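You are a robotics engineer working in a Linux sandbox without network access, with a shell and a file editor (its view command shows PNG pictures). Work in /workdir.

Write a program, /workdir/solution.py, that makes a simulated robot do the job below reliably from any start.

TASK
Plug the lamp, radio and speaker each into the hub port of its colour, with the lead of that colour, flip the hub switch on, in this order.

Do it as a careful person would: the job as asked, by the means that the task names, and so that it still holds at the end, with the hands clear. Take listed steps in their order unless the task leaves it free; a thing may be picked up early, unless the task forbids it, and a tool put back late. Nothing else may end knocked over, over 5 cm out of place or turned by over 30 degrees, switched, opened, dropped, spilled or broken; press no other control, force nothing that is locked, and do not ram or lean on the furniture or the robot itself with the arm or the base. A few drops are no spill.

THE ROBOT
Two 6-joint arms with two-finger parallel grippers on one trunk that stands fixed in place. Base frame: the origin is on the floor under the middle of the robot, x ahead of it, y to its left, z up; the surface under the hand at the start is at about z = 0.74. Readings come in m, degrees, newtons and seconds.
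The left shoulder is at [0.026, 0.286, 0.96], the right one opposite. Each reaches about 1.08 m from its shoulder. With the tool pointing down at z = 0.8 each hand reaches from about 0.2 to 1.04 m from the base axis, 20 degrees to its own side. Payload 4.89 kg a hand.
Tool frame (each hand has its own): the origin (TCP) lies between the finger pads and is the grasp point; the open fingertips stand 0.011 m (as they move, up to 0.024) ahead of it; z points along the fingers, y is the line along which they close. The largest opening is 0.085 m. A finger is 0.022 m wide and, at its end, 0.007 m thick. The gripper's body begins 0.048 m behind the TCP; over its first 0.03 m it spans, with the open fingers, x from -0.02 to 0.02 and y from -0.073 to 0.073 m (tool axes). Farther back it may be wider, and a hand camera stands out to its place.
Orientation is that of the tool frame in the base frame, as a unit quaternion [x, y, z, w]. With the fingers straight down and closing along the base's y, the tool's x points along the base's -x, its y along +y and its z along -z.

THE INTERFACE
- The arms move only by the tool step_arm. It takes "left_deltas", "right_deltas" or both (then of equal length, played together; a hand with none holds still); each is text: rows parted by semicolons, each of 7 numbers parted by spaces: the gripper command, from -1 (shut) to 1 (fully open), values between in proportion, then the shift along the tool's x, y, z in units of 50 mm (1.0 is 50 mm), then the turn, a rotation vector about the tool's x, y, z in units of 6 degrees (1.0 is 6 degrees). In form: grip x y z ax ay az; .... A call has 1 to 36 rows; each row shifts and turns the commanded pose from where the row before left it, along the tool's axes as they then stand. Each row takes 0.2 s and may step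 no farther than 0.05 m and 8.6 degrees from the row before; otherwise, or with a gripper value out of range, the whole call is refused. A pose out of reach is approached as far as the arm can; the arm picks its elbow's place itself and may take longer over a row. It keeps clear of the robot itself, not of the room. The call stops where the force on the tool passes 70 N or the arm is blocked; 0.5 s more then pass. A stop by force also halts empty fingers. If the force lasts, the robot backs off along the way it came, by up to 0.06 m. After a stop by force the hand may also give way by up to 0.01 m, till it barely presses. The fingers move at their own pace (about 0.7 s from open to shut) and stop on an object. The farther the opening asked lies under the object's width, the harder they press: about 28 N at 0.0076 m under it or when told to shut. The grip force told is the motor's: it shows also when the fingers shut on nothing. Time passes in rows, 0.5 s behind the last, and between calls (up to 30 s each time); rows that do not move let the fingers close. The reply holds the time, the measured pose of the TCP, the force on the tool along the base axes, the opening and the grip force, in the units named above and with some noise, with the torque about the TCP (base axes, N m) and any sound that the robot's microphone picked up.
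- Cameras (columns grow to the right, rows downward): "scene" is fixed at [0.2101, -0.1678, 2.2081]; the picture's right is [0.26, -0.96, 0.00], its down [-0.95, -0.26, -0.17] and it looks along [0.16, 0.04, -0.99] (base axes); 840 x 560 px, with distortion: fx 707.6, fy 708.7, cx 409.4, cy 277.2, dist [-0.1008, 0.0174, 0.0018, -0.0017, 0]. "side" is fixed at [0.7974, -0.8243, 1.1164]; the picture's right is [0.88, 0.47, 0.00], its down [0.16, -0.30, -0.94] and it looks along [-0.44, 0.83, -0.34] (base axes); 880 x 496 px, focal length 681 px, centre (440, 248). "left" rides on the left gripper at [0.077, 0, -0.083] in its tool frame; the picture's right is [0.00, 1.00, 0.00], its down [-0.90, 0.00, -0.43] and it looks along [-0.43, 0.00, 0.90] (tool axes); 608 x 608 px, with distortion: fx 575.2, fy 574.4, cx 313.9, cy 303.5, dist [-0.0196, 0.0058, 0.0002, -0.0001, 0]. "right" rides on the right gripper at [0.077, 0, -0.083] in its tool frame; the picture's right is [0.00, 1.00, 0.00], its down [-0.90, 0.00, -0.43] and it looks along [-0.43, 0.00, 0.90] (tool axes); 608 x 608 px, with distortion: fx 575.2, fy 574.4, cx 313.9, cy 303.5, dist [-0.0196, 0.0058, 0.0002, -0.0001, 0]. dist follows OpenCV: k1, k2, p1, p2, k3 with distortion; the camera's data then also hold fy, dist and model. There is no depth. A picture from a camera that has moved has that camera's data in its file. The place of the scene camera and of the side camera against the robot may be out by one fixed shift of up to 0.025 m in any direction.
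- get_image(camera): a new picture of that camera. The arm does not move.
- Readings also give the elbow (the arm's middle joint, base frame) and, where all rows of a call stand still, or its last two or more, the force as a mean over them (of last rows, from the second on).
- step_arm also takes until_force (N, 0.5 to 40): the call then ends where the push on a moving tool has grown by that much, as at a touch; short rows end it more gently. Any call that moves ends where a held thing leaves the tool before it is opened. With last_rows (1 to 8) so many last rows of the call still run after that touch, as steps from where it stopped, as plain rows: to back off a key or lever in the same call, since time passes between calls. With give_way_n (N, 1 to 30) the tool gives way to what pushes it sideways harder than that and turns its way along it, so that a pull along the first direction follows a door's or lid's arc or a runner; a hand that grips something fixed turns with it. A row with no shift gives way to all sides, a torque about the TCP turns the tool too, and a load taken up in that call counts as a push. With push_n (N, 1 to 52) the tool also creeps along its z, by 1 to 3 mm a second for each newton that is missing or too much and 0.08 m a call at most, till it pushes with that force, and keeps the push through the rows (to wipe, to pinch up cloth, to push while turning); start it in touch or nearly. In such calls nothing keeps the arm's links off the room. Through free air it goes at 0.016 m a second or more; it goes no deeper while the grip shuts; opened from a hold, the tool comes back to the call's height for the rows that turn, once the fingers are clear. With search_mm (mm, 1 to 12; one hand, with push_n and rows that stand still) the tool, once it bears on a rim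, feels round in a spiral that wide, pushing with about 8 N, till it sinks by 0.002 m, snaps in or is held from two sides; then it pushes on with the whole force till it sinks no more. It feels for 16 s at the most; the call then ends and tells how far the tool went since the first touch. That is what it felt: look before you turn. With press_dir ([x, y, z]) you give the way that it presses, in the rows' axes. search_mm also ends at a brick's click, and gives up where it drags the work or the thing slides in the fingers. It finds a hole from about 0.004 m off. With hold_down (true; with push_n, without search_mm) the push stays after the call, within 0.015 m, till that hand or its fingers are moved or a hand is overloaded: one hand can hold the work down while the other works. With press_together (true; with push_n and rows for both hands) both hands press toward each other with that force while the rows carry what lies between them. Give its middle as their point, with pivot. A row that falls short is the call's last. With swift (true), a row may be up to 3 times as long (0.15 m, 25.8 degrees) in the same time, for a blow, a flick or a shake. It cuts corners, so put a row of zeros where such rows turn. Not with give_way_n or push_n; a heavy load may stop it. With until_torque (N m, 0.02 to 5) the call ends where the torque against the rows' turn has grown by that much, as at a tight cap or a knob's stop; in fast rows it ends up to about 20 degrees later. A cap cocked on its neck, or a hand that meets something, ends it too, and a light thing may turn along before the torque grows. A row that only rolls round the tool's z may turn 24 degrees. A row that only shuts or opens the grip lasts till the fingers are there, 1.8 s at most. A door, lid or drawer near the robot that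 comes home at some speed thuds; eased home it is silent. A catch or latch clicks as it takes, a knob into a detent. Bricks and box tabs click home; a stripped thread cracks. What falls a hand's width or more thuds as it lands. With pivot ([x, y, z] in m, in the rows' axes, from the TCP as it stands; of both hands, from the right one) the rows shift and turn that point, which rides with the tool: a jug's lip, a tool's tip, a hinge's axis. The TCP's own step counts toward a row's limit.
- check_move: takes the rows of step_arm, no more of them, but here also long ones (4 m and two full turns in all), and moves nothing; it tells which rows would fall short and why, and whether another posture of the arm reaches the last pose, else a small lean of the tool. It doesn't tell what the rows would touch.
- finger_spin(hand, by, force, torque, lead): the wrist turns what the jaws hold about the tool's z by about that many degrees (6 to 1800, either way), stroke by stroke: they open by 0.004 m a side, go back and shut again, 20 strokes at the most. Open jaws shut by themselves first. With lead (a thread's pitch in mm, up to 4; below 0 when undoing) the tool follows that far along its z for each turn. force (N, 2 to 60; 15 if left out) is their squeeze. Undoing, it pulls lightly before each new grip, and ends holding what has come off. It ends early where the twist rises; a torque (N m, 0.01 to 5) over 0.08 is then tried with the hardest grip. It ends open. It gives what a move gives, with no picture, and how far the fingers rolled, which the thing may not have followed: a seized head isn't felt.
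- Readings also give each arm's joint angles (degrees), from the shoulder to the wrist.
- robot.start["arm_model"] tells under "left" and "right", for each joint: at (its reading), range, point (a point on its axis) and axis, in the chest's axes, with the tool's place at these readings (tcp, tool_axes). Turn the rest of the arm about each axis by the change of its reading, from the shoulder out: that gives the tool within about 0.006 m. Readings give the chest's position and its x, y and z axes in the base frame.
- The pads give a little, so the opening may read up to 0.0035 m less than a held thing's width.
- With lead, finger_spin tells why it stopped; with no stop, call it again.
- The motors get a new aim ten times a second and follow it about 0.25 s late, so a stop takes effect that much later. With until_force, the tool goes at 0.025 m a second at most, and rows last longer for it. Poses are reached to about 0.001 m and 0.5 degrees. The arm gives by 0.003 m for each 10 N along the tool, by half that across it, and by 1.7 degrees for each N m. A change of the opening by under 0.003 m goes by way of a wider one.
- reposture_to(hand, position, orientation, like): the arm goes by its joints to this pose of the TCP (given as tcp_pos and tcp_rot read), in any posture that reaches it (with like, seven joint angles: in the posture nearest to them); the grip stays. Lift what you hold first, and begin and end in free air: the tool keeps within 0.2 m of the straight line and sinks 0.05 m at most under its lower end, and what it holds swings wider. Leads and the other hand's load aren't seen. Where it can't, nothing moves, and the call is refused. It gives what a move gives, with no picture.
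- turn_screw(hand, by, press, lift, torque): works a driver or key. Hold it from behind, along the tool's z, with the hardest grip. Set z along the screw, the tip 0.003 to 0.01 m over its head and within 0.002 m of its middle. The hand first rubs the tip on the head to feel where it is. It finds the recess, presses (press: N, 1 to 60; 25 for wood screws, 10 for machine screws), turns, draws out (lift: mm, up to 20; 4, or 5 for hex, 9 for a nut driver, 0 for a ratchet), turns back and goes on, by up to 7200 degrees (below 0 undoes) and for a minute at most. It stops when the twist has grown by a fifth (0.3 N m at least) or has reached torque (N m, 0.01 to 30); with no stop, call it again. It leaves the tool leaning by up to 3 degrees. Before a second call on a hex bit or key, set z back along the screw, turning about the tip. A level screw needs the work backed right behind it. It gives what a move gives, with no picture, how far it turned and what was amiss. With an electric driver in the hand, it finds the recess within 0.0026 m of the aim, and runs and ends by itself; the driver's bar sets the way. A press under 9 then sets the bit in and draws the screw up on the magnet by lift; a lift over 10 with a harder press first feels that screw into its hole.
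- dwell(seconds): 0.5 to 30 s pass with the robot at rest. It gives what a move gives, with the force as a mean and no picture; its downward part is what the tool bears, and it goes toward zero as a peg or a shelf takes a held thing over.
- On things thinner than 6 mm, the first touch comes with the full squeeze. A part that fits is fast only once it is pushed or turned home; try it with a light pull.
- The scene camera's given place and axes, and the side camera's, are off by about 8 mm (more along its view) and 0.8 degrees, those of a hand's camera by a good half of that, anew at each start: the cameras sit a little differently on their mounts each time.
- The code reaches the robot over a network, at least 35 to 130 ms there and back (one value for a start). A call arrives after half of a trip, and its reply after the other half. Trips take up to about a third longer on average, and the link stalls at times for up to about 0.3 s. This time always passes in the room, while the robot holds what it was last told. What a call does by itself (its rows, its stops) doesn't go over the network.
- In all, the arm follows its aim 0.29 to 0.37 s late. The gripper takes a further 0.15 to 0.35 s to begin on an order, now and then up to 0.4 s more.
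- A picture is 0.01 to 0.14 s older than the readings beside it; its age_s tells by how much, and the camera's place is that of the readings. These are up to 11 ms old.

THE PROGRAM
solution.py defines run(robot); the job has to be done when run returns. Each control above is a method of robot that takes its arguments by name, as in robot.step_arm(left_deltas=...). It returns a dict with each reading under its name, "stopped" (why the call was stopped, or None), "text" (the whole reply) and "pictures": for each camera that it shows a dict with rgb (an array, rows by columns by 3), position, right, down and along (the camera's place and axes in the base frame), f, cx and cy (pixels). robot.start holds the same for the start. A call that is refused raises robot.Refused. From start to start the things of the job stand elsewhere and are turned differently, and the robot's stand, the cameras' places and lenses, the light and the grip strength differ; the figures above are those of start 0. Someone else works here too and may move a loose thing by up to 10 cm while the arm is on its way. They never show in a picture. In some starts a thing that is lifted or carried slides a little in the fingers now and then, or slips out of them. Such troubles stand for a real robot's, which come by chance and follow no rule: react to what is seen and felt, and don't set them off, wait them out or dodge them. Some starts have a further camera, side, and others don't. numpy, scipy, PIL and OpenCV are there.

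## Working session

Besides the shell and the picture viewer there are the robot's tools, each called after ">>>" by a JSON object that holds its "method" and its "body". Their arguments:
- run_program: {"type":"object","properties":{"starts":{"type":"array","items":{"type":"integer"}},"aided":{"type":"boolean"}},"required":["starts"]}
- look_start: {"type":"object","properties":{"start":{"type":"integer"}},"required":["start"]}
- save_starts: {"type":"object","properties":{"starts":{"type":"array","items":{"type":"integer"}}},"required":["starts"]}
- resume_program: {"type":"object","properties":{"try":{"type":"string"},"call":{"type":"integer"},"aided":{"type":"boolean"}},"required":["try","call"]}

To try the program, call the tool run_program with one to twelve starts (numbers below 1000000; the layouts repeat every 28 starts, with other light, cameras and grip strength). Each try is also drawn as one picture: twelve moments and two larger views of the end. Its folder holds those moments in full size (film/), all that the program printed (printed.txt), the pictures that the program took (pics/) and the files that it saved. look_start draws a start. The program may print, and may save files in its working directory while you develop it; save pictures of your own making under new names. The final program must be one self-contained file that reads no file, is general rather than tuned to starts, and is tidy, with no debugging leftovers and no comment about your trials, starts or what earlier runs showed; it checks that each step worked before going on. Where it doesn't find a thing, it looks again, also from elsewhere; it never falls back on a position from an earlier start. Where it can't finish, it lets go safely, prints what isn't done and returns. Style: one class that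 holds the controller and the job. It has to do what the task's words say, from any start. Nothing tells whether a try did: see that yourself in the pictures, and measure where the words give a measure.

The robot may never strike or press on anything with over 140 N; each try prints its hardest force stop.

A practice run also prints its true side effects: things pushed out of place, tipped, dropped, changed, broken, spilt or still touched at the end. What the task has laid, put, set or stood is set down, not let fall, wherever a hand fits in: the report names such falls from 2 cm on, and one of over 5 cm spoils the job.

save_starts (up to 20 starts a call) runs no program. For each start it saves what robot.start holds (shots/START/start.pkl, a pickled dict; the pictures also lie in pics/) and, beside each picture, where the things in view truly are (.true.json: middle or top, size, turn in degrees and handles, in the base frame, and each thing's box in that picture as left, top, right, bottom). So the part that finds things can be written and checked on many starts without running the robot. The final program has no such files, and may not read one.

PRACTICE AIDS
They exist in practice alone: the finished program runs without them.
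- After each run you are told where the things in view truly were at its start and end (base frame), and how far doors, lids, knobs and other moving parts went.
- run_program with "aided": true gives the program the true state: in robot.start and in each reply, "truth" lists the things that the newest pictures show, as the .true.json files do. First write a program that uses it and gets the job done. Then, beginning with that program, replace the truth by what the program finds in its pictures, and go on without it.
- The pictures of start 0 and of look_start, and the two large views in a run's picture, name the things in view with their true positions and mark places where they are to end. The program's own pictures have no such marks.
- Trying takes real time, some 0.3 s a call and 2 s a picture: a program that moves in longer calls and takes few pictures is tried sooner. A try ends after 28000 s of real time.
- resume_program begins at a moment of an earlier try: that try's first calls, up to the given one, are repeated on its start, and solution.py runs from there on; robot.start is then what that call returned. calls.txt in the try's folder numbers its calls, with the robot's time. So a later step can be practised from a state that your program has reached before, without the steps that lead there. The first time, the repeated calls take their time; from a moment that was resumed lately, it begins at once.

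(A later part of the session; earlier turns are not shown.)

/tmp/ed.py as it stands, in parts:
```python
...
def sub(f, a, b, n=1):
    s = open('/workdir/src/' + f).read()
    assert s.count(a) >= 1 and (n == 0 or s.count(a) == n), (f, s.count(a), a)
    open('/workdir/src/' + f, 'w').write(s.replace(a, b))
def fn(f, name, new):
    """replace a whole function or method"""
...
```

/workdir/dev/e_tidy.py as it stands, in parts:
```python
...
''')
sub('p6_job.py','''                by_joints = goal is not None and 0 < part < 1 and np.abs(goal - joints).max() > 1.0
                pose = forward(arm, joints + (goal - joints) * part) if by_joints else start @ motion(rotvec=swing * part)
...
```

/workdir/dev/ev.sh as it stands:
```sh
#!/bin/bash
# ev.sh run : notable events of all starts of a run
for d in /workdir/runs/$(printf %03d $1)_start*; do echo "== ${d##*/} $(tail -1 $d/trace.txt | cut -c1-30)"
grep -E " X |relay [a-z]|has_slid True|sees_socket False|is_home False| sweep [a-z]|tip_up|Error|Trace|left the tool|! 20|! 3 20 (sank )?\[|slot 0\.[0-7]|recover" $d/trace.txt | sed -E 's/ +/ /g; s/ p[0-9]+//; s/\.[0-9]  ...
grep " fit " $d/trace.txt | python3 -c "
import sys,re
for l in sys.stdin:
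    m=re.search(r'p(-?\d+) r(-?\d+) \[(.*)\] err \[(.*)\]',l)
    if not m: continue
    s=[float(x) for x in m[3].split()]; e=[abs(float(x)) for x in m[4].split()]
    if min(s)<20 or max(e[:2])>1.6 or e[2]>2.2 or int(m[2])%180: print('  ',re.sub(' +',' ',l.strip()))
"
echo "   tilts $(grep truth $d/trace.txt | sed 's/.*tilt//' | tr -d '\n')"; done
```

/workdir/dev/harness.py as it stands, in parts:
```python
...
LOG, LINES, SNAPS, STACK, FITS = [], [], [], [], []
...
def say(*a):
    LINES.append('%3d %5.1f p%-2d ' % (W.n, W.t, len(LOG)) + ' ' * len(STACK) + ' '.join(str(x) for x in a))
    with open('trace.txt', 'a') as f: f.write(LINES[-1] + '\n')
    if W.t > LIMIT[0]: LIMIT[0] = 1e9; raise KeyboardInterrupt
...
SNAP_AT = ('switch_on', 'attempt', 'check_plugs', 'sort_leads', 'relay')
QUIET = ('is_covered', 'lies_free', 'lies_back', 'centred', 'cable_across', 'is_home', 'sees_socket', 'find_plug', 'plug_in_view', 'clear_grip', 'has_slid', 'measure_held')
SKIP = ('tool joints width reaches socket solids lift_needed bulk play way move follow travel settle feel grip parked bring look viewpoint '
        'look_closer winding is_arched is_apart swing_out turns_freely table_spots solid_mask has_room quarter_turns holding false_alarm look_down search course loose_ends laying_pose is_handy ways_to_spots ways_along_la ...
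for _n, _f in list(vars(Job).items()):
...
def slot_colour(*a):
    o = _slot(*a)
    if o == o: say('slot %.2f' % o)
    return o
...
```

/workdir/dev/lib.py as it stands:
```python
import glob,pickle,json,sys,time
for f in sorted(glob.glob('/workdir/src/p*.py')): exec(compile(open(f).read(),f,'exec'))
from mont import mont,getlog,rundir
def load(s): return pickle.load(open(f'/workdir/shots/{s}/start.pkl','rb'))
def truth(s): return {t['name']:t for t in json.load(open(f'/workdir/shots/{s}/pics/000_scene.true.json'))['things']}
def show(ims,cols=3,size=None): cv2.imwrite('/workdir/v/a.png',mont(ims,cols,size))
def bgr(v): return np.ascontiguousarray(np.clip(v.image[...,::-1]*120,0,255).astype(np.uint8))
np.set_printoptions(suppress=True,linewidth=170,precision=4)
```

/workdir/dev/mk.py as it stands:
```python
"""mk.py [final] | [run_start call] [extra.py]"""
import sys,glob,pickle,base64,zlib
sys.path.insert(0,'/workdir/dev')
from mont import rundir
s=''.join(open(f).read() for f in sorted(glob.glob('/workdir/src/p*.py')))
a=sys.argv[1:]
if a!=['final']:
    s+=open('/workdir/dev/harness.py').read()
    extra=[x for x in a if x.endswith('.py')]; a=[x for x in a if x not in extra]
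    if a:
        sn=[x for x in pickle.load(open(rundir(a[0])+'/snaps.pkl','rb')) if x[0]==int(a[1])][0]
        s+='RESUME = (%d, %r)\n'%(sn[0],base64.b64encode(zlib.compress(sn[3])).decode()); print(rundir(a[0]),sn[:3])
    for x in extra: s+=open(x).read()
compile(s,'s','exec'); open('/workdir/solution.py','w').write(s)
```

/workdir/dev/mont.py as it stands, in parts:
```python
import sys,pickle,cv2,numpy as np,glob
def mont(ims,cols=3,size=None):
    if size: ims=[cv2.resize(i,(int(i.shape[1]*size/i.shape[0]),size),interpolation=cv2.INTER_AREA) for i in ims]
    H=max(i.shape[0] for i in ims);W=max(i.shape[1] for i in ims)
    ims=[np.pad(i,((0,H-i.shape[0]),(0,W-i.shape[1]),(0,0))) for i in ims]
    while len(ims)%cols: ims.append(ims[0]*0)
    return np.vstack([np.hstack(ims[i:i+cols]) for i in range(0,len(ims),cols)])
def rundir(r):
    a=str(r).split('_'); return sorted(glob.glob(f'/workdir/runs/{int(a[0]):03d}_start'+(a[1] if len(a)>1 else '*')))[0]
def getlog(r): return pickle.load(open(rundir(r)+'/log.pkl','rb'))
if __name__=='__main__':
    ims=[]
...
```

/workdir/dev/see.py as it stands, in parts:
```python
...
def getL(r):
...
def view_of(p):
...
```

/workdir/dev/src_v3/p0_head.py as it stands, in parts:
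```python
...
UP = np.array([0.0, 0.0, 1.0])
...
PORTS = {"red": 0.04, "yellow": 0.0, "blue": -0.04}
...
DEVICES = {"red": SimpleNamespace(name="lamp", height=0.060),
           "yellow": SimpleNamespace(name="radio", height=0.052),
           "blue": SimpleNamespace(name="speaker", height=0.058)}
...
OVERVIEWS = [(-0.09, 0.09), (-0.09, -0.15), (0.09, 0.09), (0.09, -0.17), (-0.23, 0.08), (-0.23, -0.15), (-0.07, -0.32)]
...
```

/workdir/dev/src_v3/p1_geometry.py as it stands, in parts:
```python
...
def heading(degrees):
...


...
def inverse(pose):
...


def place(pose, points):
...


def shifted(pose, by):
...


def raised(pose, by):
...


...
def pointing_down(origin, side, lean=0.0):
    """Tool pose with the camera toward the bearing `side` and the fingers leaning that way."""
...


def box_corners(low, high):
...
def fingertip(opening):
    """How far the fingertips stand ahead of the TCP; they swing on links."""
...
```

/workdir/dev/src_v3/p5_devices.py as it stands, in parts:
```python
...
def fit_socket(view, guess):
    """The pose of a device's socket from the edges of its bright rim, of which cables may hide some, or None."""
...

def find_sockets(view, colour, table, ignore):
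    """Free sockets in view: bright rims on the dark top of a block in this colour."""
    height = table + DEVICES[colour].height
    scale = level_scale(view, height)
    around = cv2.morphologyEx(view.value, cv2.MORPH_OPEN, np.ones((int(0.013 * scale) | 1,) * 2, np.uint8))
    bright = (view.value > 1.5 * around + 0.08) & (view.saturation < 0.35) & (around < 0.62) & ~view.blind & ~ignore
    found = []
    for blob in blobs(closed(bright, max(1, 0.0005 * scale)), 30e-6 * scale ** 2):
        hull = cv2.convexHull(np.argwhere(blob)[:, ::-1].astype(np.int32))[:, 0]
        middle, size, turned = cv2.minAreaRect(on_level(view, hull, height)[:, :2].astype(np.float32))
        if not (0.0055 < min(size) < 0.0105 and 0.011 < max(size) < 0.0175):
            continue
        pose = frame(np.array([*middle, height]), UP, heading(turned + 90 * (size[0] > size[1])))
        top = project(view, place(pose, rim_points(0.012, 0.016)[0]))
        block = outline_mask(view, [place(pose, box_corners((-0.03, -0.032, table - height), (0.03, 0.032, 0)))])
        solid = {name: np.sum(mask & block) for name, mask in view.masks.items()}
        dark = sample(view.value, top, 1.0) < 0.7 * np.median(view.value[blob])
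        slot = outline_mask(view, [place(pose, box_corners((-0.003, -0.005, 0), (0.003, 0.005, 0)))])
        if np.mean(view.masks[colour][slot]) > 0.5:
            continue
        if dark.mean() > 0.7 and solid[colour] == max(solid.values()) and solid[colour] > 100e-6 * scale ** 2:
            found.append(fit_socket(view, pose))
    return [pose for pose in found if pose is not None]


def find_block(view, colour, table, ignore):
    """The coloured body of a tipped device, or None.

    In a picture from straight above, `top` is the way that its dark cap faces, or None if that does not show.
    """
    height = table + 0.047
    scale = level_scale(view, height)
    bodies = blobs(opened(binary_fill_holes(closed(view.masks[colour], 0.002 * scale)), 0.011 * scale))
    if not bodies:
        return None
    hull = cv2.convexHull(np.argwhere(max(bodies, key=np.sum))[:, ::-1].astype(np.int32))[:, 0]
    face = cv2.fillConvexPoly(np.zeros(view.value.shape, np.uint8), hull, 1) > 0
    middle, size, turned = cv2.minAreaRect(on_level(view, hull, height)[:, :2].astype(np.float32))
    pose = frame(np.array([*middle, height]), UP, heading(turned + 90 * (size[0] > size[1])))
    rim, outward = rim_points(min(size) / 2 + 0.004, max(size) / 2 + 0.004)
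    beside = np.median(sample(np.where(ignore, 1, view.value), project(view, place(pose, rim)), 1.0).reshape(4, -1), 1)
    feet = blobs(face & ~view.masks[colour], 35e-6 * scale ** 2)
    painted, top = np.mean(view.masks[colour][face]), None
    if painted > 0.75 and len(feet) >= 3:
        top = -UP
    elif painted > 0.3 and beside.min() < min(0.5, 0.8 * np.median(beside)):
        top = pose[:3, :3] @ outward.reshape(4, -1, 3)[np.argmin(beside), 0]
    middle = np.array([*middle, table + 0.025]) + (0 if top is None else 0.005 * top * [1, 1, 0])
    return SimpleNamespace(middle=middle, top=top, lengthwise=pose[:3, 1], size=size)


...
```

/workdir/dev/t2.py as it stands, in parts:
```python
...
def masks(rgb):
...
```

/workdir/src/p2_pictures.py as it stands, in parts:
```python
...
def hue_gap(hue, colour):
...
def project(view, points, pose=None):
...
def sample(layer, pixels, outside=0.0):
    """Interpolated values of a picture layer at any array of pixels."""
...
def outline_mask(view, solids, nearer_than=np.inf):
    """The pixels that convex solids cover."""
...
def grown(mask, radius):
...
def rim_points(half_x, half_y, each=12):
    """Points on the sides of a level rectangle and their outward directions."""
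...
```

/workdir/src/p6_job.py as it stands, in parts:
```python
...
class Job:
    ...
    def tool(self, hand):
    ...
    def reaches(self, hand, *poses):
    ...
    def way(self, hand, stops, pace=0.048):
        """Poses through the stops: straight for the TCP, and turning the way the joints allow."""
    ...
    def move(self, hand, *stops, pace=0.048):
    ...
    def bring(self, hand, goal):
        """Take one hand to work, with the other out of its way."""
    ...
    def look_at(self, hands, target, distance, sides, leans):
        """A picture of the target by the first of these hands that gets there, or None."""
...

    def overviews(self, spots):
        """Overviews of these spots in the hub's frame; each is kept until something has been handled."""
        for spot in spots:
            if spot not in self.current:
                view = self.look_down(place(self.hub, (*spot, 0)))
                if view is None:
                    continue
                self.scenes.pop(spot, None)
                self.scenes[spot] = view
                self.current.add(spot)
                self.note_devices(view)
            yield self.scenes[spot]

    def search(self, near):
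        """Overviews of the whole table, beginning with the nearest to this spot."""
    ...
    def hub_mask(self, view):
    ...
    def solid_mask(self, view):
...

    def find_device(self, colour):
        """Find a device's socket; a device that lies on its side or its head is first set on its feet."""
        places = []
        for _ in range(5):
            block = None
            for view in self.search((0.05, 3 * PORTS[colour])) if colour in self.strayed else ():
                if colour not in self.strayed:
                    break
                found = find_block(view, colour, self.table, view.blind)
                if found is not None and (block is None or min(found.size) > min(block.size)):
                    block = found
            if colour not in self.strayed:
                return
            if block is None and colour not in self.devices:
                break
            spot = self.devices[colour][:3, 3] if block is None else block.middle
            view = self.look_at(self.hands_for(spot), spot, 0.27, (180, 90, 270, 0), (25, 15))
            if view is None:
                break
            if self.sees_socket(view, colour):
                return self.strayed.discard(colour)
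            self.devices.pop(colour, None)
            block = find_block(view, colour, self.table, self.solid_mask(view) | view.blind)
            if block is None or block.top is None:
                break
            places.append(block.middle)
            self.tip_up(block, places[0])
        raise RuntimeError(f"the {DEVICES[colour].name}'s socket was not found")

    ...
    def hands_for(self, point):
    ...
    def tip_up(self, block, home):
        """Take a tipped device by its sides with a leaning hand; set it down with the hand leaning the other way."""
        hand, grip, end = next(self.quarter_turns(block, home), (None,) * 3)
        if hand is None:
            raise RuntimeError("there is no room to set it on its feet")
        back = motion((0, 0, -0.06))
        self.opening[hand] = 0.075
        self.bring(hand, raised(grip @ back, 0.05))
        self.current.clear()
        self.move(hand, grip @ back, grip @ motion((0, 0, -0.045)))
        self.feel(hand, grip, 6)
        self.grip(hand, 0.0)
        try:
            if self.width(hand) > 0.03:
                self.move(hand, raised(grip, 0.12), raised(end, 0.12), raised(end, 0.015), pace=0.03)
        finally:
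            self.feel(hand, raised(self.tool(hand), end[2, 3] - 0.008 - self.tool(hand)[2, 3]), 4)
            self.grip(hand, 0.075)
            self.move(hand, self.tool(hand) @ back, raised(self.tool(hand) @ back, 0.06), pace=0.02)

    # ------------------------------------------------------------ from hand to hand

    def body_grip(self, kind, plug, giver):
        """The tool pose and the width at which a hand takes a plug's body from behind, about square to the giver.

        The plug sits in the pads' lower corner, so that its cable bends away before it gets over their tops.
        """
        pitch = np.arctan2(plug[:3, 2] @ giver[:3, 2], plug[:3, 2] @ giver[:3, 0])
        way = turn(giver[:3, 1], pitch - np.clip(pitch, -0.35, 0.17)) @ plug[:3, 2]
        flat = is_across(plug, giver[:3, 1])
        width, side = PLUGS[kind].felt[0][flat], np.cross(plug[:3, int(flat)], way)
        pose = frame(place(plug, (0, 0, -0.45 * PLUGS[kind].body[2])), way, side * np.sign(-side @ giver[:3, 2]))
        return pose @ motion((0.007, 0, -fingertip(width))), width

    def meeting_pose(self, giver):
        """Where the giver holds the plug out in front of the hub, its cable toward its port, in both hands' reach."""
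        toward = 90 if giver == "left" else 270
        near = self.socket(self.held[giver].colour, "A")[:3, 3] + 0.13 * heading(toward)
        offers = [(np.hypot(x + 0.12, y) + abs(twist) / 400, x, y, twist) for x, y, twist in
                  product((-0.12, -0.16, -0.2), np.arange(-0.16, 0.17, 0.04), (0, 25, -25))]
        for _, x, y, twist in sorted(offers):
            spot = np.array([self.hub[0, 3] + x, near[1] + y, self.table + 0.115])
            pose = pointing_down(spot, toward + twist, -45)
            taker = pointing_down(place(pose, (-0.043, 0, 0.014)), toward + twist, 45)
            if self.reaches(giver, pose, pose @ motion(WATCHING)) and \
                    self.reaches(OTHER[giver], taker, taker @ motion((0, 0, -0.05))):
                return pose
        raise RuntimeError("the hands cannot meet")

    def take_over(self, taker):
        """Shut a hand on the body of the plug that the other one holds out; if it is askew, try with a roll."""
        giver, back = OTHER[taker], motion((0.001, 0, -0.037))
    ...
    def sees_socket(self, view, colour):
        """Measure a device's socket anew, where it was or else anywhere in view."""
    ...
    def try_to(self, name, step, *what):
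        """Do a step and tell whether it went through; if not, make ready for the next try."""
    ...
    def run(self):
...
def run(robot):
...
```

```bash
cd /workdir && dev/ev.sh 32 2>&1 | cut -c1-400; grep -n -A8 "check_plugs" runs/032_start9/trace.txt | head -30; grep -n -A8 "check_plugs" runs/032_start27/trace.txt | head -30; cat dev/see.py
```

```text
== 032_start1 312 585.0 p75 real 1438 s
27 48 relay blue;46 111 relay yellow;209 406 sweep left -1;212 412 sweep left -1;311 581 recover;
   195 385.5 p48 fit [-6.5 20.9] p93 r-90 [104. 35.] err [ 0.3 -0.2 0.7]
   206 399.6 p50 fit [-7.6 30.7] p0 r-90 [74. 75.] err [-0.7 -0.1 -0.3]
   tilts  -0 2 1 -0 -0 1 1 2
== 032_start2 307 644.1 p76 real 1641 s
26 43 relay blue;46 111 relay red;65 182 relay yellow;306 640 recover;
   tilts  1 1 1 2 1 1
== 032_start27 514 929.3 p170 real 2114 s
26 44 relay blue;47 111 relay yellow;129 283 sweep left 1;132 289 = sees_socket False;132 289 sweep left 1;135 295 = sees_socket False;214 421 sweep left 1;324 611 = sees_socket False;324 611 X find_device the speaker's socket was not found;324 611 recover;342 640 relay blue;342 640 X relay the lead cannot be taken hold of;342 640 recover;343 646 relay blue;357 663 X relay the lead cannot be taken
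   116 260.8 p30 fit [-6.3 16.7] p92 r-90 [106. 16.] err [-0.5 0. 0.1]
   125 273.4 p32 fit [-8. 29.9] p-1 r-90 [18. 60.] err [-0.2 0.5 0. ]
   tilts  -0 -0 1 -0 -0 1 3 3 1 3
== 032_start5 331 583.9 p80 real 1380 s
26 45 relay blue;46 96 relay yellow;267 475 = has_slid True;330 580 recover;
   tilts  1 1 2 4 -0 -0 4
== 032_start6 300 563.6 p73 real 1409 s
27 49 relay blue;48 103 relay yellow;299 560 recover;
   115 237.2 p30 fit [-7.3 18. ] p91 r-90 [109. 48.] err [0.3 0.2 0.6]
   123 249.0 p32 fit [-8. 31.5] p-0 r-90 [33. 85.] err [ 0.2 -0.5 0.1]
   tilts  1 1 1 1 1 2
== 032_start7 323 586.8 p76 real 1407 s
27 49 relay blue;48 102 relay red;66 152 relay yellow;322 583 recover;
   tilts  1 2 2 2 -0 2
== 032_start8 342 632.2 p76 real 1477 s
26 45 relay blue;46 95 relay red;67 150 relay yellow;341 628 recover;
   tilts  1 1 1 1 1 1
== 032_start9 550 1012.9 p152 real 2186 s
28 52 relay blue;49 105 relay yellow;301 537 relay blue;308 553 X relay the fingers did not shut on it;308 553 recover;327 586 relay blue;334 603 X relay the fingers did not shut on it;334 603 recover;337 612 relay blue;358 650 X relay the fingers did not shut on it;358 650 recover;377 683 relay blue;385 700 X relay the fingers did not shut on it;385 700 recover;404 732 relay blue;411 748 X relay 
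   115 231.8 p32 fit [-7.2 18.5] p90 r-90 [91. 69.] err [0.8 0.4 0.7]
   123 243.5 p34 fit [-7.8 31.9] p1 r-90 [43. 84.] err [-0.5 -0.4 -0.2]
   tilts  1 0 1 3 1 3
206:280 508.4 p72 check_plugs
207-282 510.6 p73  slot 1.13
208-282 510.6 p73  slot 0.97
209-282 510.6 p73  slot 1.12
210-285 516.9 p74  slot 1.14
211-285 516.9 p74 attempt blue C
212-285 516.9 p74  find_device blue
213-289 520.5 p76   = plug_in_view None
214-291 523.2 p77   = plug_in_view None
225:302 573.0 p74 check_plugs
226-304 578.0 p75  slot 1.20
227-304 578.0 p75  slot 0.96
228-304 578.0 p75  slot 0.91
229-307 584.4 p76  slot 1.02
230-307 584.4 p76 attempt blue C
231-307 584.4 p76  find_device blue
232-324 611.6 p84   = sees_socket False
233-324 611.6 p84  X find_device the speaker's socket was not found
"""see.py run_start [idx expr] [cols] [size] [z] : logged pictures with fits; z = zoom on the last fit"""
from lib import *
def getL(r):
    L=getlog(r)
    for p in L:
        if p['rgb'].ndim<3: p['rgb']=cv2.imdecode(p['rgb'],1)
    return L
def view_of(p):
    v=make_view(p,p.get('pose'))
    if 'blind' in p: v.blind=np.unpackbits(p['blind'])[:v.value.size].reshape(v.value.shape)>0
    return v
def zoom(v,kind,pose,half=0.03,n=400):
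    sc=pixels_per_metre(v,pose[:3,3]); c=project(v,place(pose,(0,0,-0.005)))
    g=np.stack(np.meshgrid(np.linspace(-half,half,n),np.linspace(-half,half,n)),-1)*sc+c
    im=np.ascontiguousarray(np.clip(cv2.remap(v.image,g.astype(np.float32),None,cv2.INTER_CUBIC)[...,::-1]*150,0,255).astype(np.uint8))
    d=colour_distance(v,kind,pose,g.reshape(-1,2)).reshape(n,n); sh=part_distances(v,kind,pose,g.reshape(-1,2))[2].reshape(n,n)
    px=2*half*sc/n
    im[np.abs(sh)<0.5*px]=(255,255,0); im[np.abs(d)<0.5*px]=(0,255,0)
    bl=sample(v.blind,g)>0.5; im[bl^grown(bl,1)]=(255,0,255)
    return im
if __name__=='__main__':
    a=sys.argv[1:]; z='z' in a; a=[x for x in a if x!='z']; ims=[]
    for spec in a[0].split('+'):
      r,idx=(spec.split(':',1)+['all'])[:2]
      L=getL(r)
      for i in (range(len(L)) if idx=='all' else eval('np.r_[%s]'%idx)):
        p=L[i]; v=view_of(p); t=f"{r} {i%len(L)} {p['cam'][0]} {p['tag']}"
        if z and p['fits']:
            c,k,pose,m=p['fits'][-1]; im=zoom(v,k,pose); t+=' %.2f'%m
        else:
            im=np.clip(v.image[...,::-1]*140,0,255).astype(np.uint8).copy(); im[v.blind^grown(v.blind,1)]=(255,0,255)
            if z: im=cv2.resize(im,(400,400),interpolation=cv2.INTER_AREA)
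        cv2.putText(im,t,(3,20),0,0.5 if z else 0.75,(255,255,255),1 if z else 2); ims.append(im)
    show(ims,int(a[1]) if len(a)>1 else 4,int(a[2]) if len(a)>2 else 400)
```

```bash
cd /workdir && python3 dev/see.py 32_9:72:74+32_27:74:76 2 608
```

```text
(no output)
```

View /workdir/v/a.png

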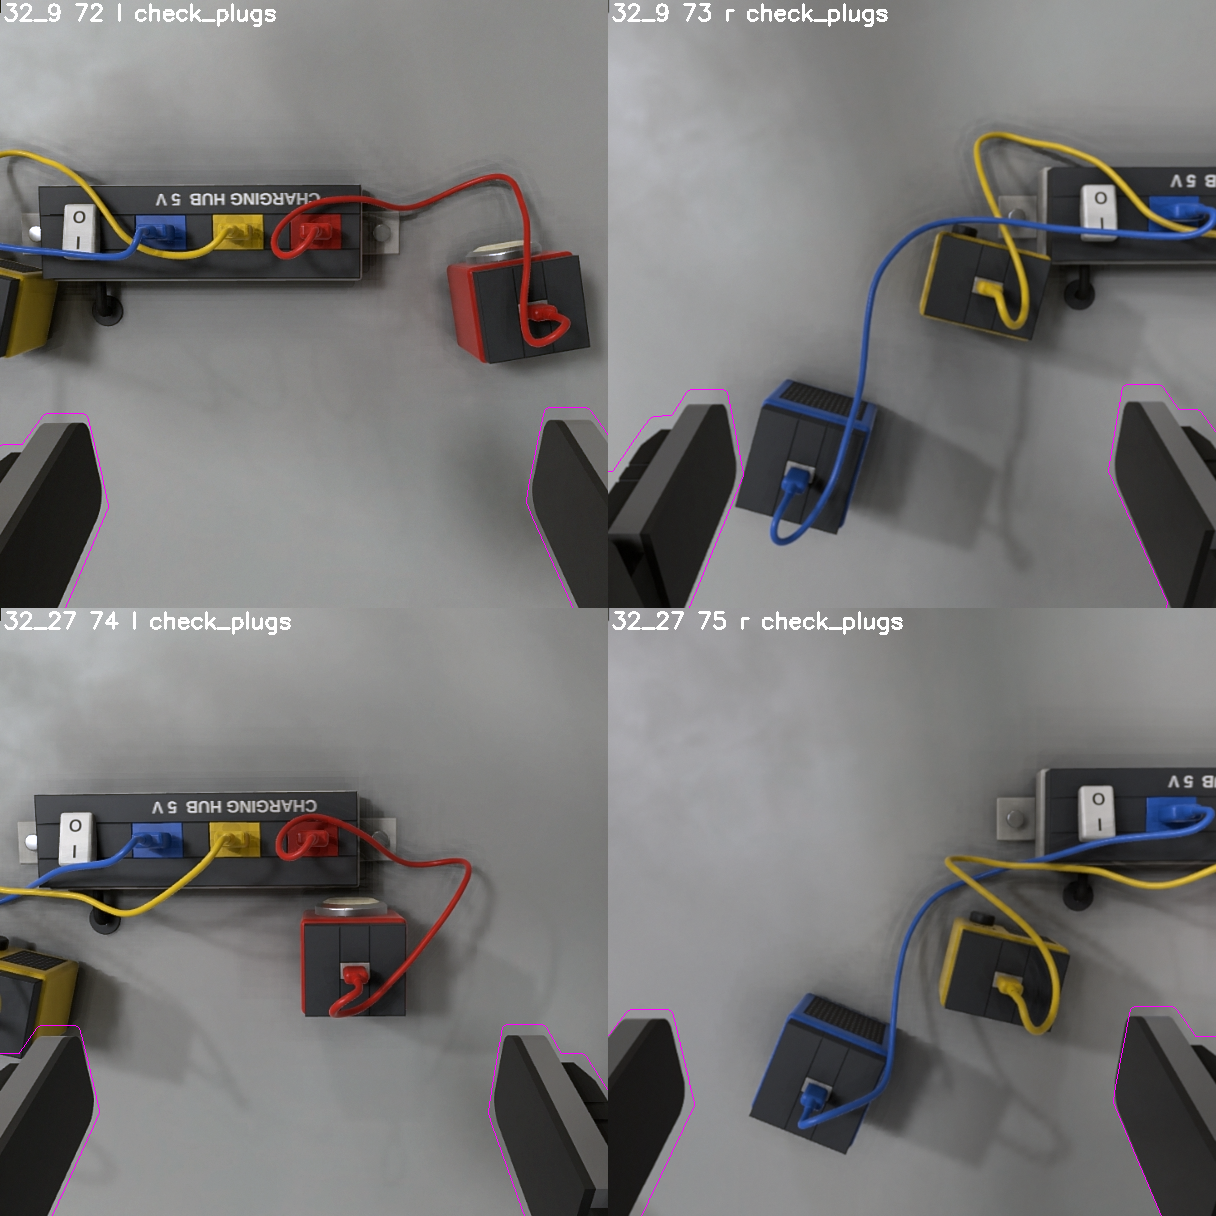

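```bash
cd /workdir/dev && cat lib.py | head -40; cat > t40.py <<'EOF'
from see import *
ims=[]
for r,i in (('32_9',73),('32_27',75)):
    p=getL(r)[i]; v=view_of(p)
    s=find_sockets(v,'blue',0.74,np.zeros_like(v.blind))
    print(r,len(s))
    pose=s[0]
    slot = outline_mask(v, [place(pose, box_corners((-0.003, -0.005, 0), (0.003, 0.005, 0)))])
    print(np.mean(v.masks['blue'][slot]), np.mean(v.saturation[slot]), np.mean((v.saturation*v.value)[slot]), np.mean(hue_gap(v.hue,'blue')[slot]))
    c=project(v,pose[:3,3]).astype(int)
    im=np.clip(v.image[...,::-1]*180,0,255).astype(np.uint8)
    for k in (0,1):
        a=im.copy()
        if k: a[v.masks['blue']]=(0,255,0); a[slot^grown(slot,1)]=(0,0,255)
        ims.append(cv2.resize(a[c[1]-35:c[1]+35,c[0]-35:c[0]+35],(350,350),interpolation=cv2.INTER_NEAREST))
show(ims,4,350)
EOF
python3 t40.py
```

```text
import glob,pickle,json,sys,time
for f in sorted(glob.glob('/workdir/src/p*.py')): exec(compile(open(f).read(),f,'exec'))
from mont import mont,getlog,rundir
def load(s): return pickle.load(open(f'/workdir/shots/{s}/start.pkl','rb'))
def truth(s): return {t['name']:t for t in json.load(open(f'/workdir/shots/{s}/pics/000_scene.true.json'))['things']}
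def show(ims,cols=3,size=None): cv2.imwrite('/workdir/v/a.png',mont(ims,cols,size))
def bgr(v): return np.ascontiguousarray(np.clip(v.image[...,::-1]*120,0,255).astype(np.uint8))
np.set_printoptions(suppress=True,linewidth=170,precision=4)
32_9 1
0.6288659793814433 0.496397 0.2955167 4.390079
32_27 1
0.7276119402985075 0.56223166 0.3180676 2.7978542
```

View /workdir/v/a.png

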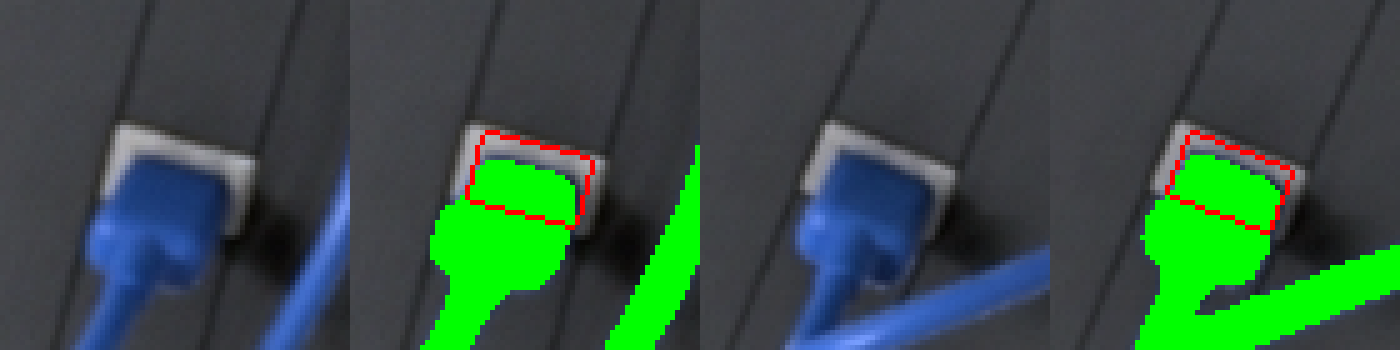

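```bash
cd /workdir/dev && ls x_*.py && for f in x_*.py; do echo "--- $f"; head -30 $f; done | cut -c1-200 | head -150
```

```text
x_fail.py
x_hook.py
x_lift.py
x_push.py
x_radio.py
x_sort.py
x_stop.py
x_tip.py
x_tol.py
--- x_fail.py
LIMIT[0] = 1700
_aim0 = Job.aim; _failed = set()
def _aim3(self, hand, facing):
    o = _aim0(self, hand, facing); key = (self.held[hand].colour, self.held[hand].kind)
    if key not in _failed:
        _failed.add(key); raise RuntimeError('forced failure')
    return o
Job.aim = _aim3
--- x_hook.py
def DEV(job):
    job.opening['left'] = 0.0
    s = job.devices['red']; job.devices['red'] = s = frame(place(job.tool('left'), (0, 0, 0.0267)) * [1, 1, 0] + [0, 0, s[2, 3]], UP, s[:3, 0])
    job.held['left'] = SimpleNamespace(colour='red', kind='C')
    job.seated['red', 'C'] = frame(s[:3, 3] + UP * 0.0005, -UP, s[:3, 0])
    job.withdraw('left'); job.look('left')
    job.switch_on()
--- x_lift.py
def DEV(job):
    job.opening['right'] = 0.0
    t = job.tool('right')
    for side, lean in product((bearing(t[:3, 0]) + 180, bearing(t[:3, 0]) + 150, bearing(t[:3, 0]) + 210, 270, 300), (65, 55, 45)):
        pose = pointing_down(np.zeros(3), side + 180, lean)
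        pose = shifted(pose, place(t, (-0.012, 0, -0.02)) - place(pose @ job.mounts['left'], (0, 0, 0.25)))
        if job.reaches('left', pose) and job.lift_needed(place(pose, hand_points(0.085)), 0.02, 0.02) <= 0: break
    say(side, lean)
    def both():
        job.look('right'); W.dwell(seconds=0.5); say(W.last['right_contact_force'], W.last['right_gripper_width'], W.last['right_finger_force'])
    both()
    for h in (0.02, 0.05, 0.07, 0.09, 0.11):
        job.play({'right': job.way('right', [raised(t, h)], 0.02)}); both()
--- x_push.py
def DEV(job):
    hand = 'right'
    def st(tag): say(tag, short(job.tool(hand)), np.round(job.now[hand + '_contact_force']), job.now[hand + '_ft_torque'])
    def pics():
        for c in ('right', 'scene'): job.robot.get_image(camera=c)
    st('before'); pics()
    job.opening[hand] = 0.0
    job.play({hand: [job.tool(hand)] * 3}, push_n=20, search_mm=3); say(job.now['text'][:900]); st('after'); pics()
    try: job.robot.get_image(camera='side')
    except Exception: pass
--- x_radio.py

def DEV(job):
    job.calibrate()
    list(job.overviews(OVERVIEWS[:2]))
    t = [p['truth'] for p in LOG if 'yellow radio' in p['truth']][-1]['yellow radio']; print(t)
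    c = np.array(t['centre'])
    for sides, leans in (([180], (22, 10, 0)), ([180], (-15,)), ([90], (-15, 0)), ([270], (-15, 0)), ([0], (-15, 0, 15))):
        job.look_at(job.hands_for(c) , c, 0.2, sides, leans)
--- x_sort.py

def DEV(job):
    if job.hub is None: job.calibrate()
    job.sort_leads()
--- x_stop.py
def DEV(job):
    job.overturned = {'red'}
    job.connect('red', 'A')
    for spot in ((0.04, 0.04, 0), (0.05, -0.17, 0)):
        v = job.overview(place(job.hub, spot), 0.33)
        for c in PORTS: slot_colour(v, job.socket(c, 'A'))
--- x_tip.py
def DEV(job):
    job.calibrate()
    for colour in DEVICES: job.try_to(DEVICES[colour].name, job.find_device, colour)
    job.recover()
--- x_tol.py
def _inspect(self, hand):
    other, held = OTHER[hand], self.held[hand]
    for h, p in held.showing.items():
        if apart(self.tool(h), p)[0] > 0.02: self.travel(**{h: p})
    STACK.append('three')
    self.look_at_held(hand, [other])
    self.opening[other] = 0.06
    self.move(other, self.tool(other) @ motion((-0.005, 0, -0.04)), self.tool(other) @ motion((-0.04, 0, -0.045)))
    rolls = [self.tool(hand) @ motion(rotvec=(0, 0, s * np.pi / 2)) for s in (1, -1)]
    self.move(hand, min((p for p in rolls if self.reaches(hand, p)), key=lambda p: p[0, 0]))
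    self.play({hand: [self.tool(hand)]})
    self.look_at_held(hand, [other, hand])
    STACK.pop()
    held.seen = self.held_pixel(hand, self.look_at_held(hand, [hand])[0])
    self.opening[other] = MAX_OPENING
    self.move(other, self.parked(other))
Job.inspect = _inspect
_ins = Job.insert
def _insert(self, hand):
    held = self.held[hand]; colour, kind = held.colour, held.kind
    facing = self.facings(hand, colour, kind, held.pose)[0]
    trials = []
    if kind == 'C': trials = {'red': [(16, 0), (11, 0), (6, 0)], 'yellow': [(-16, 0), (-11, 0), (-6, 0)], 'blue': [(0, 4), (0, 3)]}[colour]
    elif colour == 'red': trials = [(0, 0), (0, 3), (0, -3.5), (6, 0), (-6, 0), (11, 0), (-11, 0)]
    elif colour == 'yellow': trials = [(0, 0), (16, 0), (-16, 0)]
    for tilt, dx in trials:
        self.travel(**{hand: self.over_socket(self.socket(colour, kind), kind, facing, held.pose, 0.03)})
        view = self.look_at_held(hand, [hand])[0]
        kind == 'A' or self.sees_socket(view, colour)
        socket = self.socket(colour, kind)
```

```bash
cd /workdir && grep -h "tip_up" runs/*/trace.txt | cut -c1-200 | head -20; grep -l "tip_up" runs/*/trace.txt; grep -l "tipped\|knocked" runs/*/printed.txt 2>/dev/null | head
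```

```text
 37  62.5 p17  tip_up [[0.83, -0.039, 0.765] [-0.0, -0.0, -1.0] [-0.132, -0.991, 0.0] [0.0582 0.0446]] [0.83, -0.039, 0.765]
 62 106.3 p25  tip_up [[0.546, -0.038, 0.765] [-0.983, 0.181, 0.0] [-0.181, -0.983, 0.0] [0.0583 0.0470]] [0.83, -0.039, 0.765]
 35  56.4 p16  tip_up [[0.647, -0.04, 0.765] [-0.0, -0.0, -1.0] [-0.04, 0.999, 0.0] [0.0430 0.0579]] [0.647, -0.04, 0.765]
 35  56.5 p16  tip_up [[0.641, -0.041, 0.765] [-0.999, -0.038, 0.0] [-0.038, 0.999, 0.0] [0.0429 0.0577]] [0.641, -0.041, 0.765]
 36  63.5 p16  tip_up [[0.83, -0.039, 0.765] [-0.0, -0.0, -1.0] [-0.128, -0.992, 0.0] [0.0584 0.0444]] [0.83, -0.039, 0.765]
 62 112.5 p24  tip_up [[0.545, -0.038, 0.765] [-0.98, 0.197, 0.0] [-0.197, -0.98, 0.0] [0.0582 0.0478]] [0.83, -0.039, 0.765]
 36  64.5 p16  tip_up [[0.83, -0.039, 0.765] [-0.0, -0.0, -1.0] [-0.126, -0.992, 0.0] [0.0584 0.0445]] [0.83, -0.039, 0.765]
 62 113.2 p24  tip_up [[0.543, -0.037, 0.765] [-0.978, 0.207, 0.0] [-0.207, -0.978, 0.0] [0.0581 0.0466]] [0.83, -0.039, 0.765]
runs/026_start53/trace.txt
runs/026_start54/trace.txt
runs/027_start82/trace.txt
runs/029_start81/trace.txt
runs/030_start81/trace.txt
```

```bash
cd /workdir/dev && cat > e41.py <<'EOF'
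from ed import *
sub('p5_devices.py','''        slot = outline_mask(view, [place(pose, box_corners((-0.003, -0.005, 0), (0.003, 0.005, 0)))])
        if np.mean(view.masks[colour][slot]) > 0.5:
            continue
        if dark.mean() > 0.7 and solid[colour] == max(solid.values()) and solid[colour] > 100e-6 * scale ** 2:
            found.append(fit_socket(view, pose))
    return [pose for pose in found if pose is not None]
''','''        if dark.mean() > 0.7 and solid[colour] == max(solid.values()) and solid[colour] > 100e-6 * scale ** 2:
            found.append(fit_socket(view, pose))
    slot = box_corners((-0.003, -0.005, 0), (0.003, 0.005, 0))
    return [pose for pose in found
            if pose is not None and np.mean(view.masks[colour][outline_mask(view, [place(pose, slot)])]) < 0.5]
''')
sub('p5_devices.py','''    elif painted > 0.3 and beside.min() < min(0.5, 0.8 * np.median(beside)):
''','''    elif painted > 0.3 and min(size) > 0.036 and beside.min() < min(0.5, 0.8 * np.median(beside)):
''')
sub('p6_job.py','''    def overviews(self, spots):
''','''    def look_over(self, spot, sides=(180, 90, 270, 0)):
        """A picture from straight above a spot, or None."""
        return self.look_at(self.hands_for(spot), spot, 0.27, sides, (25, 15))

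    def overviews(self, spots):
''')
fn('p6_job.py','find_device','''
    def find_device(self, colour):
        """Find a device's socket; a device that lies on its side or its head is first set on its feet."""
        for _ in range(3):
            blocks = []
            for view in self.search((0.05, 3 * PORTS[colour])) if colour in self.strayed else ():
                if colour not in self.strayed:
                    break
                blocks.append(find_block(view, colour, self.table, view.blind))
            if colour not in self.strayed:
                return
            block = max(filter(None, blocks), key=lambda block: min(block.size), default=None)
            if block is None and colour not in self.devices:
                break
            spot = self.devices[colour][:3, 3] if block is None else block.middle
            view = self.look_over(spot)
            if view is not None and self.sees_socket(view, colour):
                return self.strayed.discard(colour)
            self.devices.pop(colour, None)
            self.stand_up(colour, spot)
        raise RuntimeError(f"the {DEVICES[colour].name}'s socket was not found")
''')
sub('p6_job.py','''            self.move(hand, self.tool(hand) @ back, raised(self.tool(hand) @ back, 0.06), pace=0.02)
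''','''            self.move(hand, self.tool(hand) @ back, raised(self.tool(hand) @ back, 0.06), pace=0.02)
        return place(end @ inverse(grip), block.middle)

    def stand_up(self, colour, home):
        """Look at a device from straight above and set it on its feet if it is tipped; tell where it stands."""
        spot = home
        for _ in range(7):
            view = self.look_over(spot)
            block = None if view is None else find_block(view, colour, self.table, self.solid_mask(view) | view.blind)
            if block is None:
                return spot
            if np.linalg.norm((block.middle - spot)[:2]) > 0.02:
                spot = block.middle
            elif block.top is None:
                return spot
            else:
                list(self.overviews(OVERVIEWS[:4]))
                spot = self.tip_up(block, home)
        raise RuntimeError("it could not be set on its feet")

    def keep_upright(self, colour):
        """Check that a device that is plugged in still stands, and set it up again if a cable has pulled it over."""
        socket = self.devices[colour]
        view = self.look_over(socket[:3, 3])
        if view is None or shows_top(view, socket):
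            return
        seat, spot = self.seated.pop((colour, "C")), self.devices.pop(colour)[:3, 3]
        try:
            spot = self.stand_up(colour, spot)
        finally:
            shift = (spot - socket[:3, 3]) * [1, 1, 0]
            self.seated[colour, "C"], self.devices[colour] = shifted(seat, shift), shifted(socket, shift)
''')
sub('p6_job.py','''Take a tipped device by its sides with a leaning hand; set it down with the hand leaning the other way.''','''Take a tipped device by its sides with a leaning hand, lean the other way and set it down; tell where.''')
sub('p5_devices.py','''def find_sockets(view, colour, table, ignore):
''','''def top_shades(view, socket):
    """The brightness of a device's top round its socket."""
    return sample(view.value, project(view, place(socket, rim_points(0.012, 0.016)[0])), 1.0)


def find_sockets(view, colour, table, ignore):
''')
sub('p5_devices.py','''        top = project(view, place(pose, rim_points(0.012, 0.016)[0]))
''','')
sub('p5_devices.py','''dark = sample(view.value, top, 1.0) < 0.7''','''dark = top_shades(view, pose) < 0.7''')
sub('p6_job.py','''if view is None or shows_top(view, socket):''','''if view is None or np.median(top_shades(view, socket)) < 0.62:''')
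fn('p6_job.py','check_plugs','''
    def is_empty(self, colour, kind, sides):
        """Whether a socket is seen to be empty from straight above."""
        view = self.look_over(self.socket(colour, kind)[:3, 3], sides)
        if view is None:
            return False
        if kind == "A":
            return slot_colour(view, self.socket(colour, kind)) < 0.6
        return bool(find_sockets(view, colour, self.table, self.hub_mask(view)))

    def check_plugs(self):
        """Look at every socket, and strike off each plug that is missing in two pictures."""
        for colour, kind in list(self.seated):
            if kind == "C":
                self.try_to(DEVICES[colour].name, self.keep_upright, colour)
            if self.is_empty(colour, kind, (180, 90)) and self.is_empty(colour, kind, (270, 0, 90)):
                print(f"the {colour} USB-{kind} plug has come out")
                del self.seated[colour, kind]
                self.strayed.add(colour)
''')
s=open('harness.py').read()
s=s.replace("'look_closer winding","'look_over look_closer winding").replace("QUIET = ('is_covered',","QUIET = ('is_empty', 'is_covered',")
s+='''
_ts = top_shades
def top_shades(view, socket):
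    o = _ts(view, socket)
    if STACK and STACK[-1] == 'keep_upright': say('top %.2f' % np.median(o))
    return o
'''
open('harness.py','w').write(s)
EOF
python3 e41.py && cd .. && python3 dev/mk.py && python3 dev/lint.py; python3 - <<'EOF'
import pickle
for r in ('9','27'):
    print([(s[0],s[1]) for s in pickle.load(open(f'/workdir/runs/032_start{r}/snaps.pkl','rb')) if s[1]=='check_plugs'])
EOF
ls runs/032_start9
```

```text
unused []
lines 2024 long []
[(280, 'check_plugs')]
[(302, 'check_plugs')]
calls.txt
film
film.png
log.pkl
pics
printed.txt
snaps.pkl
solution.py
trace.txt
```

```bash
cd /workdir && cat > dev/x_knock.py <<'EOF'
KNOCK = [('red', 20), ('blue', 300)]
def DEV(job):
    for colour, way in KNOCK:
        s = job.devices[colour][:3, 3]; hand = job.hands_for(s)[0]
        job.opening[hand] = 0.0
        a = pointing_down(s - heading(way) * 0.03 + UP * (0.010 + fingertip(0)), way + 180)
        if not job.reaches(hand, a): a = pointing_down(a[:3, 3], way)
        job.bring(hand, raised(a, 0.06))
        job.move(hand, a, shifted(a, heading(way) * 0.06), shifted(a, heading(way) * 0.10 - UP * 0.005), pace=0.01)
        job.move(hand, raised(job.tool(hand), 0.1))
    job.calibrate = lambda: None
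    job.run()
EOF
python3 dev/mk.py 32_9 280 dev/x_knock.py
```

```text
/workdir/runs/032_start9 (280, 'check_plugs', '[]')
```

>>> {"method": "resume_program", "body": {"try": "032_start9", "call": 280, "aided": true}}

```text
start 9: the program ran to its end; ended at 1110 s after 279 calls; force stops 0; side effects: none; picture: runs/033_start9/film.png
truly, at the start (base frame, m): short red lead middle [0.58, -0.002, 0.742]; red lead usb-a plug middle [0.532, 0.188, 0.744], turned -168.0 degrees; red lead usb-c plug middle [0.622, -0.189, 0.743], turned 12.0 degrees; short yellow lead middle [0.581, 0.077, 0.742]; yellow lead usb-a plug middle [0.53, 0.265, 0.744], turned -166.0 degrees; yellow lead usb-c plug middle [0.625, -0.11, 0.743], turned 9.0 degrees; short blue lead middle [0.547, 0.002, 0.743]; blue lead usb-a plug middle [0.59, 0.192, 0.744], turned 170.0 degrees; blue lead usb-c plug middle [0.509, -0.185, 0.743], turned -12.0 degrees; hub switch middle [0.645, 0.04, 0.772], turned to -12.0 degrees (shut -12.0, open 12.0); red lamp middle [0.68, 0.262, 0.77], turned -80.0 degrees; green cell middle [0.558, -0.31, 0.761], turned 90.0 degrees; green cell middle [0.513, -0.31, 0.761], turned -90.0 degrees; green cell middle [0.603, -0.31, 0.761], turned 90.0 degrees; green cell middle [0.648, -0.31, 0.761], turned -90.0 degrees; cell rest middle [0.58, -0.31, 0.75], turned -90.0 degrees
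truly, at the end (base frame, m): short red lead middle [0.652, 0.222, 0.787]; red lead usb-a plug middle [0.645, 0.16, 0.777], turned -91.0 degrees; red lead usb-c plug middle [0.688, 0.284, 0.805], turned -96.0 degrees; short yellow lead middle [0.648, 0.052, 0.79]; yellow lead usb-a plug middle [0.645, 0.12, 0.777], turned -91.0 degrees; yellow lead usb-c plug middle [0.683, -0.02, 0.8], turned 73.0 degrees; short blue lead middle [0.561, 0.12, 0.753]; blue lead usb-a plug middle [0.603, 0.052, 0.745], turned -178.0 degrees; blue lead usb-c plug middle [0.611, 0.199, 0.753], turned 85.0 degrees; hub switch middle [0.645, 0.04, 0.772], turned to -12.0 degrees (shut -12.0, open 12.0); battery case middle [0.545, -0.52, 0.751], turned -90.0 degrees; green cell middle [0.513, -0.31, 0.761], turned -90.0 degrees; green cell middle [0.558, -0.31, 0.761], turned 90.0 degrees; green cell middle [0.603, -0.31, 0.761], turned 90.0 degrees; cell rest middle [0.58, -0.31, 0.75], turned -90.0 degrees; orange case lid middle [0.67, -0.52, 0.748], turned -90.0 degrees
truly, parts that move: hub switch turns from -12 (shut) to 12 (open) degrees: -12 at the start, -12 to -12 on the way, -12 at the end
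the yellow USB-A plug has come out
the yellow USB-C plug has come out
the blue USB-A plug has come out
blue USB-A plug: the second hand did not shut on the plug's body
blue USB-A plug: the plug is not seen in the fingers
```

```bash
cd /workdir && head -60 runs/033_start9/trace.txt | cut -c1-170; python3 dev/see.py 33_9:0:16 4 330
```

```text
286 590.7 p0  find_device red
286 590.7 p0  find_device yellow
286 590.7 p0  find_device blue
286 590.7 p0  check_plugs
288 594.1 p1    slot 1.17
288 594.1 p1   = is_empty False
288 594.1 p1   keep_upright red
290 595.9 p2    top 0.37
291 595.9 p3   = is_empty False
293 598.1 p4    slot 0.12
293 598.1 p4   = is_empty True
295 601.6 p5    slot 0.07
295 601.6 p5   = is_empty True
295 601.6 p5   keep_upright yellow
298 608.8 p6    top 0.37
299 608.8 p7   = is_empty True
301 612.6 p8   = is_empty True
304 619.4 p9    slot 0.27
304 619.4 p9   = is_empty True
306 623.0 p10   slot 0.20
306 623.0 p10  = is_empty True
306 623.0 p10  keep_upright blue
308 626.8 p11   top 0.29
309 626.8 p12  = is_empty True
311 630.6 p13  = is_empty False
311 630.6 p13 sort_leads
316 639.9 p15  = lies_free False
316 639.9 p15   = plug_in_view [A <444.3 238.7 744.1 z83/-0.8 x1> 0.7402 0.9623]
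316 639.9 p15  = find_plug [[0.443, 0.23, 0.744] [A <444.3 238.7 744.1 z83/-0.8 x1> 0.7402 0.9623] view]
316 639.9 p15   = plug_in_view [C <532.2 -28.7 745.5 z-178/-0.2 x-88> 0.7402 0.9595]
316 639.9 p15  = find_plug [[0.54, -0.028, 0.746] [C <532.2 -28.7 745.5 z-178/-0.2 x-88> 0.7402 0.9595] view]
316 639.9 p15  relay yellow
316 639.9 p15    = plug_in_view [A <444.3 238.7 744.1 z83/-0.8 x1> 0.7402 0.9623]
316 639.9 p15   = find_plug [[0.443, 0.23, 0.744] [A <444.3 238.7 744.1 z83/-0.8 x1> 0.7402 0.9623] view]
316 639.9 p15    = plug_in_view [C <532.2 -28.7 745.5 z-178/-0.2 x-88> 0.7402 0.9595]
316 639.9 p15   = find_plug [[0.54, -0.028, 0.746] [C <532.2 -28.7 745.5 z-178/-0.2 x-88> 0.7402 0.9595] view]
319 662.3 p16   = centred <539.9 -28.4 765.8 z0/-90.0 x-178>
324 668.2 p16   unsettled left [0.9 0.8 0.1] 0.6 [ 1. -0. -0.]
326 670.9 p16   shut left 6.1 20.1 <540.3 -29.1 765.9 z-179/-89.9 x-178>
326 670.9 p16   lay C 0.000 0.020 [-0.2   -0.259]
326 670.9 p16   set_down left
337 699.6 p18  = lies_free False
337 699.6 p18   = plug_in_view [A <433.9 256.2 744.1 z92/-0.6 x13> 0.7402 0.9624]
337 699.6 p18  = find_plug [[0.434, 0.247, 0.744] [A <433.9 256.2 744.1 z92/-0.6 x13> 0.7402 0.9624] view]
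337 699.6 p18   = plug_in_view [C <431.6 -142.1 743.2 z-74/0.0 x19> 0.7402 0.9939]
337 699.6 p18  = find_plug [[0.429, -0.135, 0.743] [C <431.6 -142.1 743.2 z-74/0.0 x19> 0.7402 0.9939] view]
337 699.6 p18  relay yellow
337 699.6 p18    = plug_in_view [A <433.9 256.2 744.1 z92/-0.6 x13> 0.7402 0.9624]
337 699.6 p18   = find_plug [[0.434, 0.247, 0.744] [A <433.9 256.2 744.1 z92/-0.6 x13> 0.7402 0.9624] view]
337 699.6 p18    = plug_in_view [C <431.6 -142.1 743.2 z-74/0.0 x19> 0.7402 0.9939]
337 699.6 p18   = find_plug [[0.429, -0.135, 0.743] [C <431.6 -142.1 743.2 z-74/0.0 x19> 0.7402 0.9939] view]
339 708.8 p19   = centred <432.7 247.1 765.0 z0/-90.0 x92>
344 715.3 p19   shut left 15.5 21.0 <432.2 247.5 765.8 z-26/-89.6 x92>
344 715.3 p19   lay A 0.000 0.000 [-0.2    0.114]
344 715.3 p19   set_down left
355 744.0 p21  = lies_free False
355 744.0 p21   = plug_in_view [A <450.4 243.3 744.2 z96/-0.4 x21> 0.7402 0.9666]
355 744.0 p21  = find_plug [[0.451, 0.234, 0.744] [A <450.4 243.3 744.2 z96/-0.4 x21> 0.7402 0.9666] view]
355 744.0 p21   = plug_in_view [C <452.5 -123.2 743.2 z-147/-0.1 x126> 0.7402 0.9819]
355 744.0 p21  = find_plug [[0.459, -0.119, 0.743] [C <452.5 -123.2 743.2 z-147/-0.1 x126> 0.7402 0.9819] view]
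```

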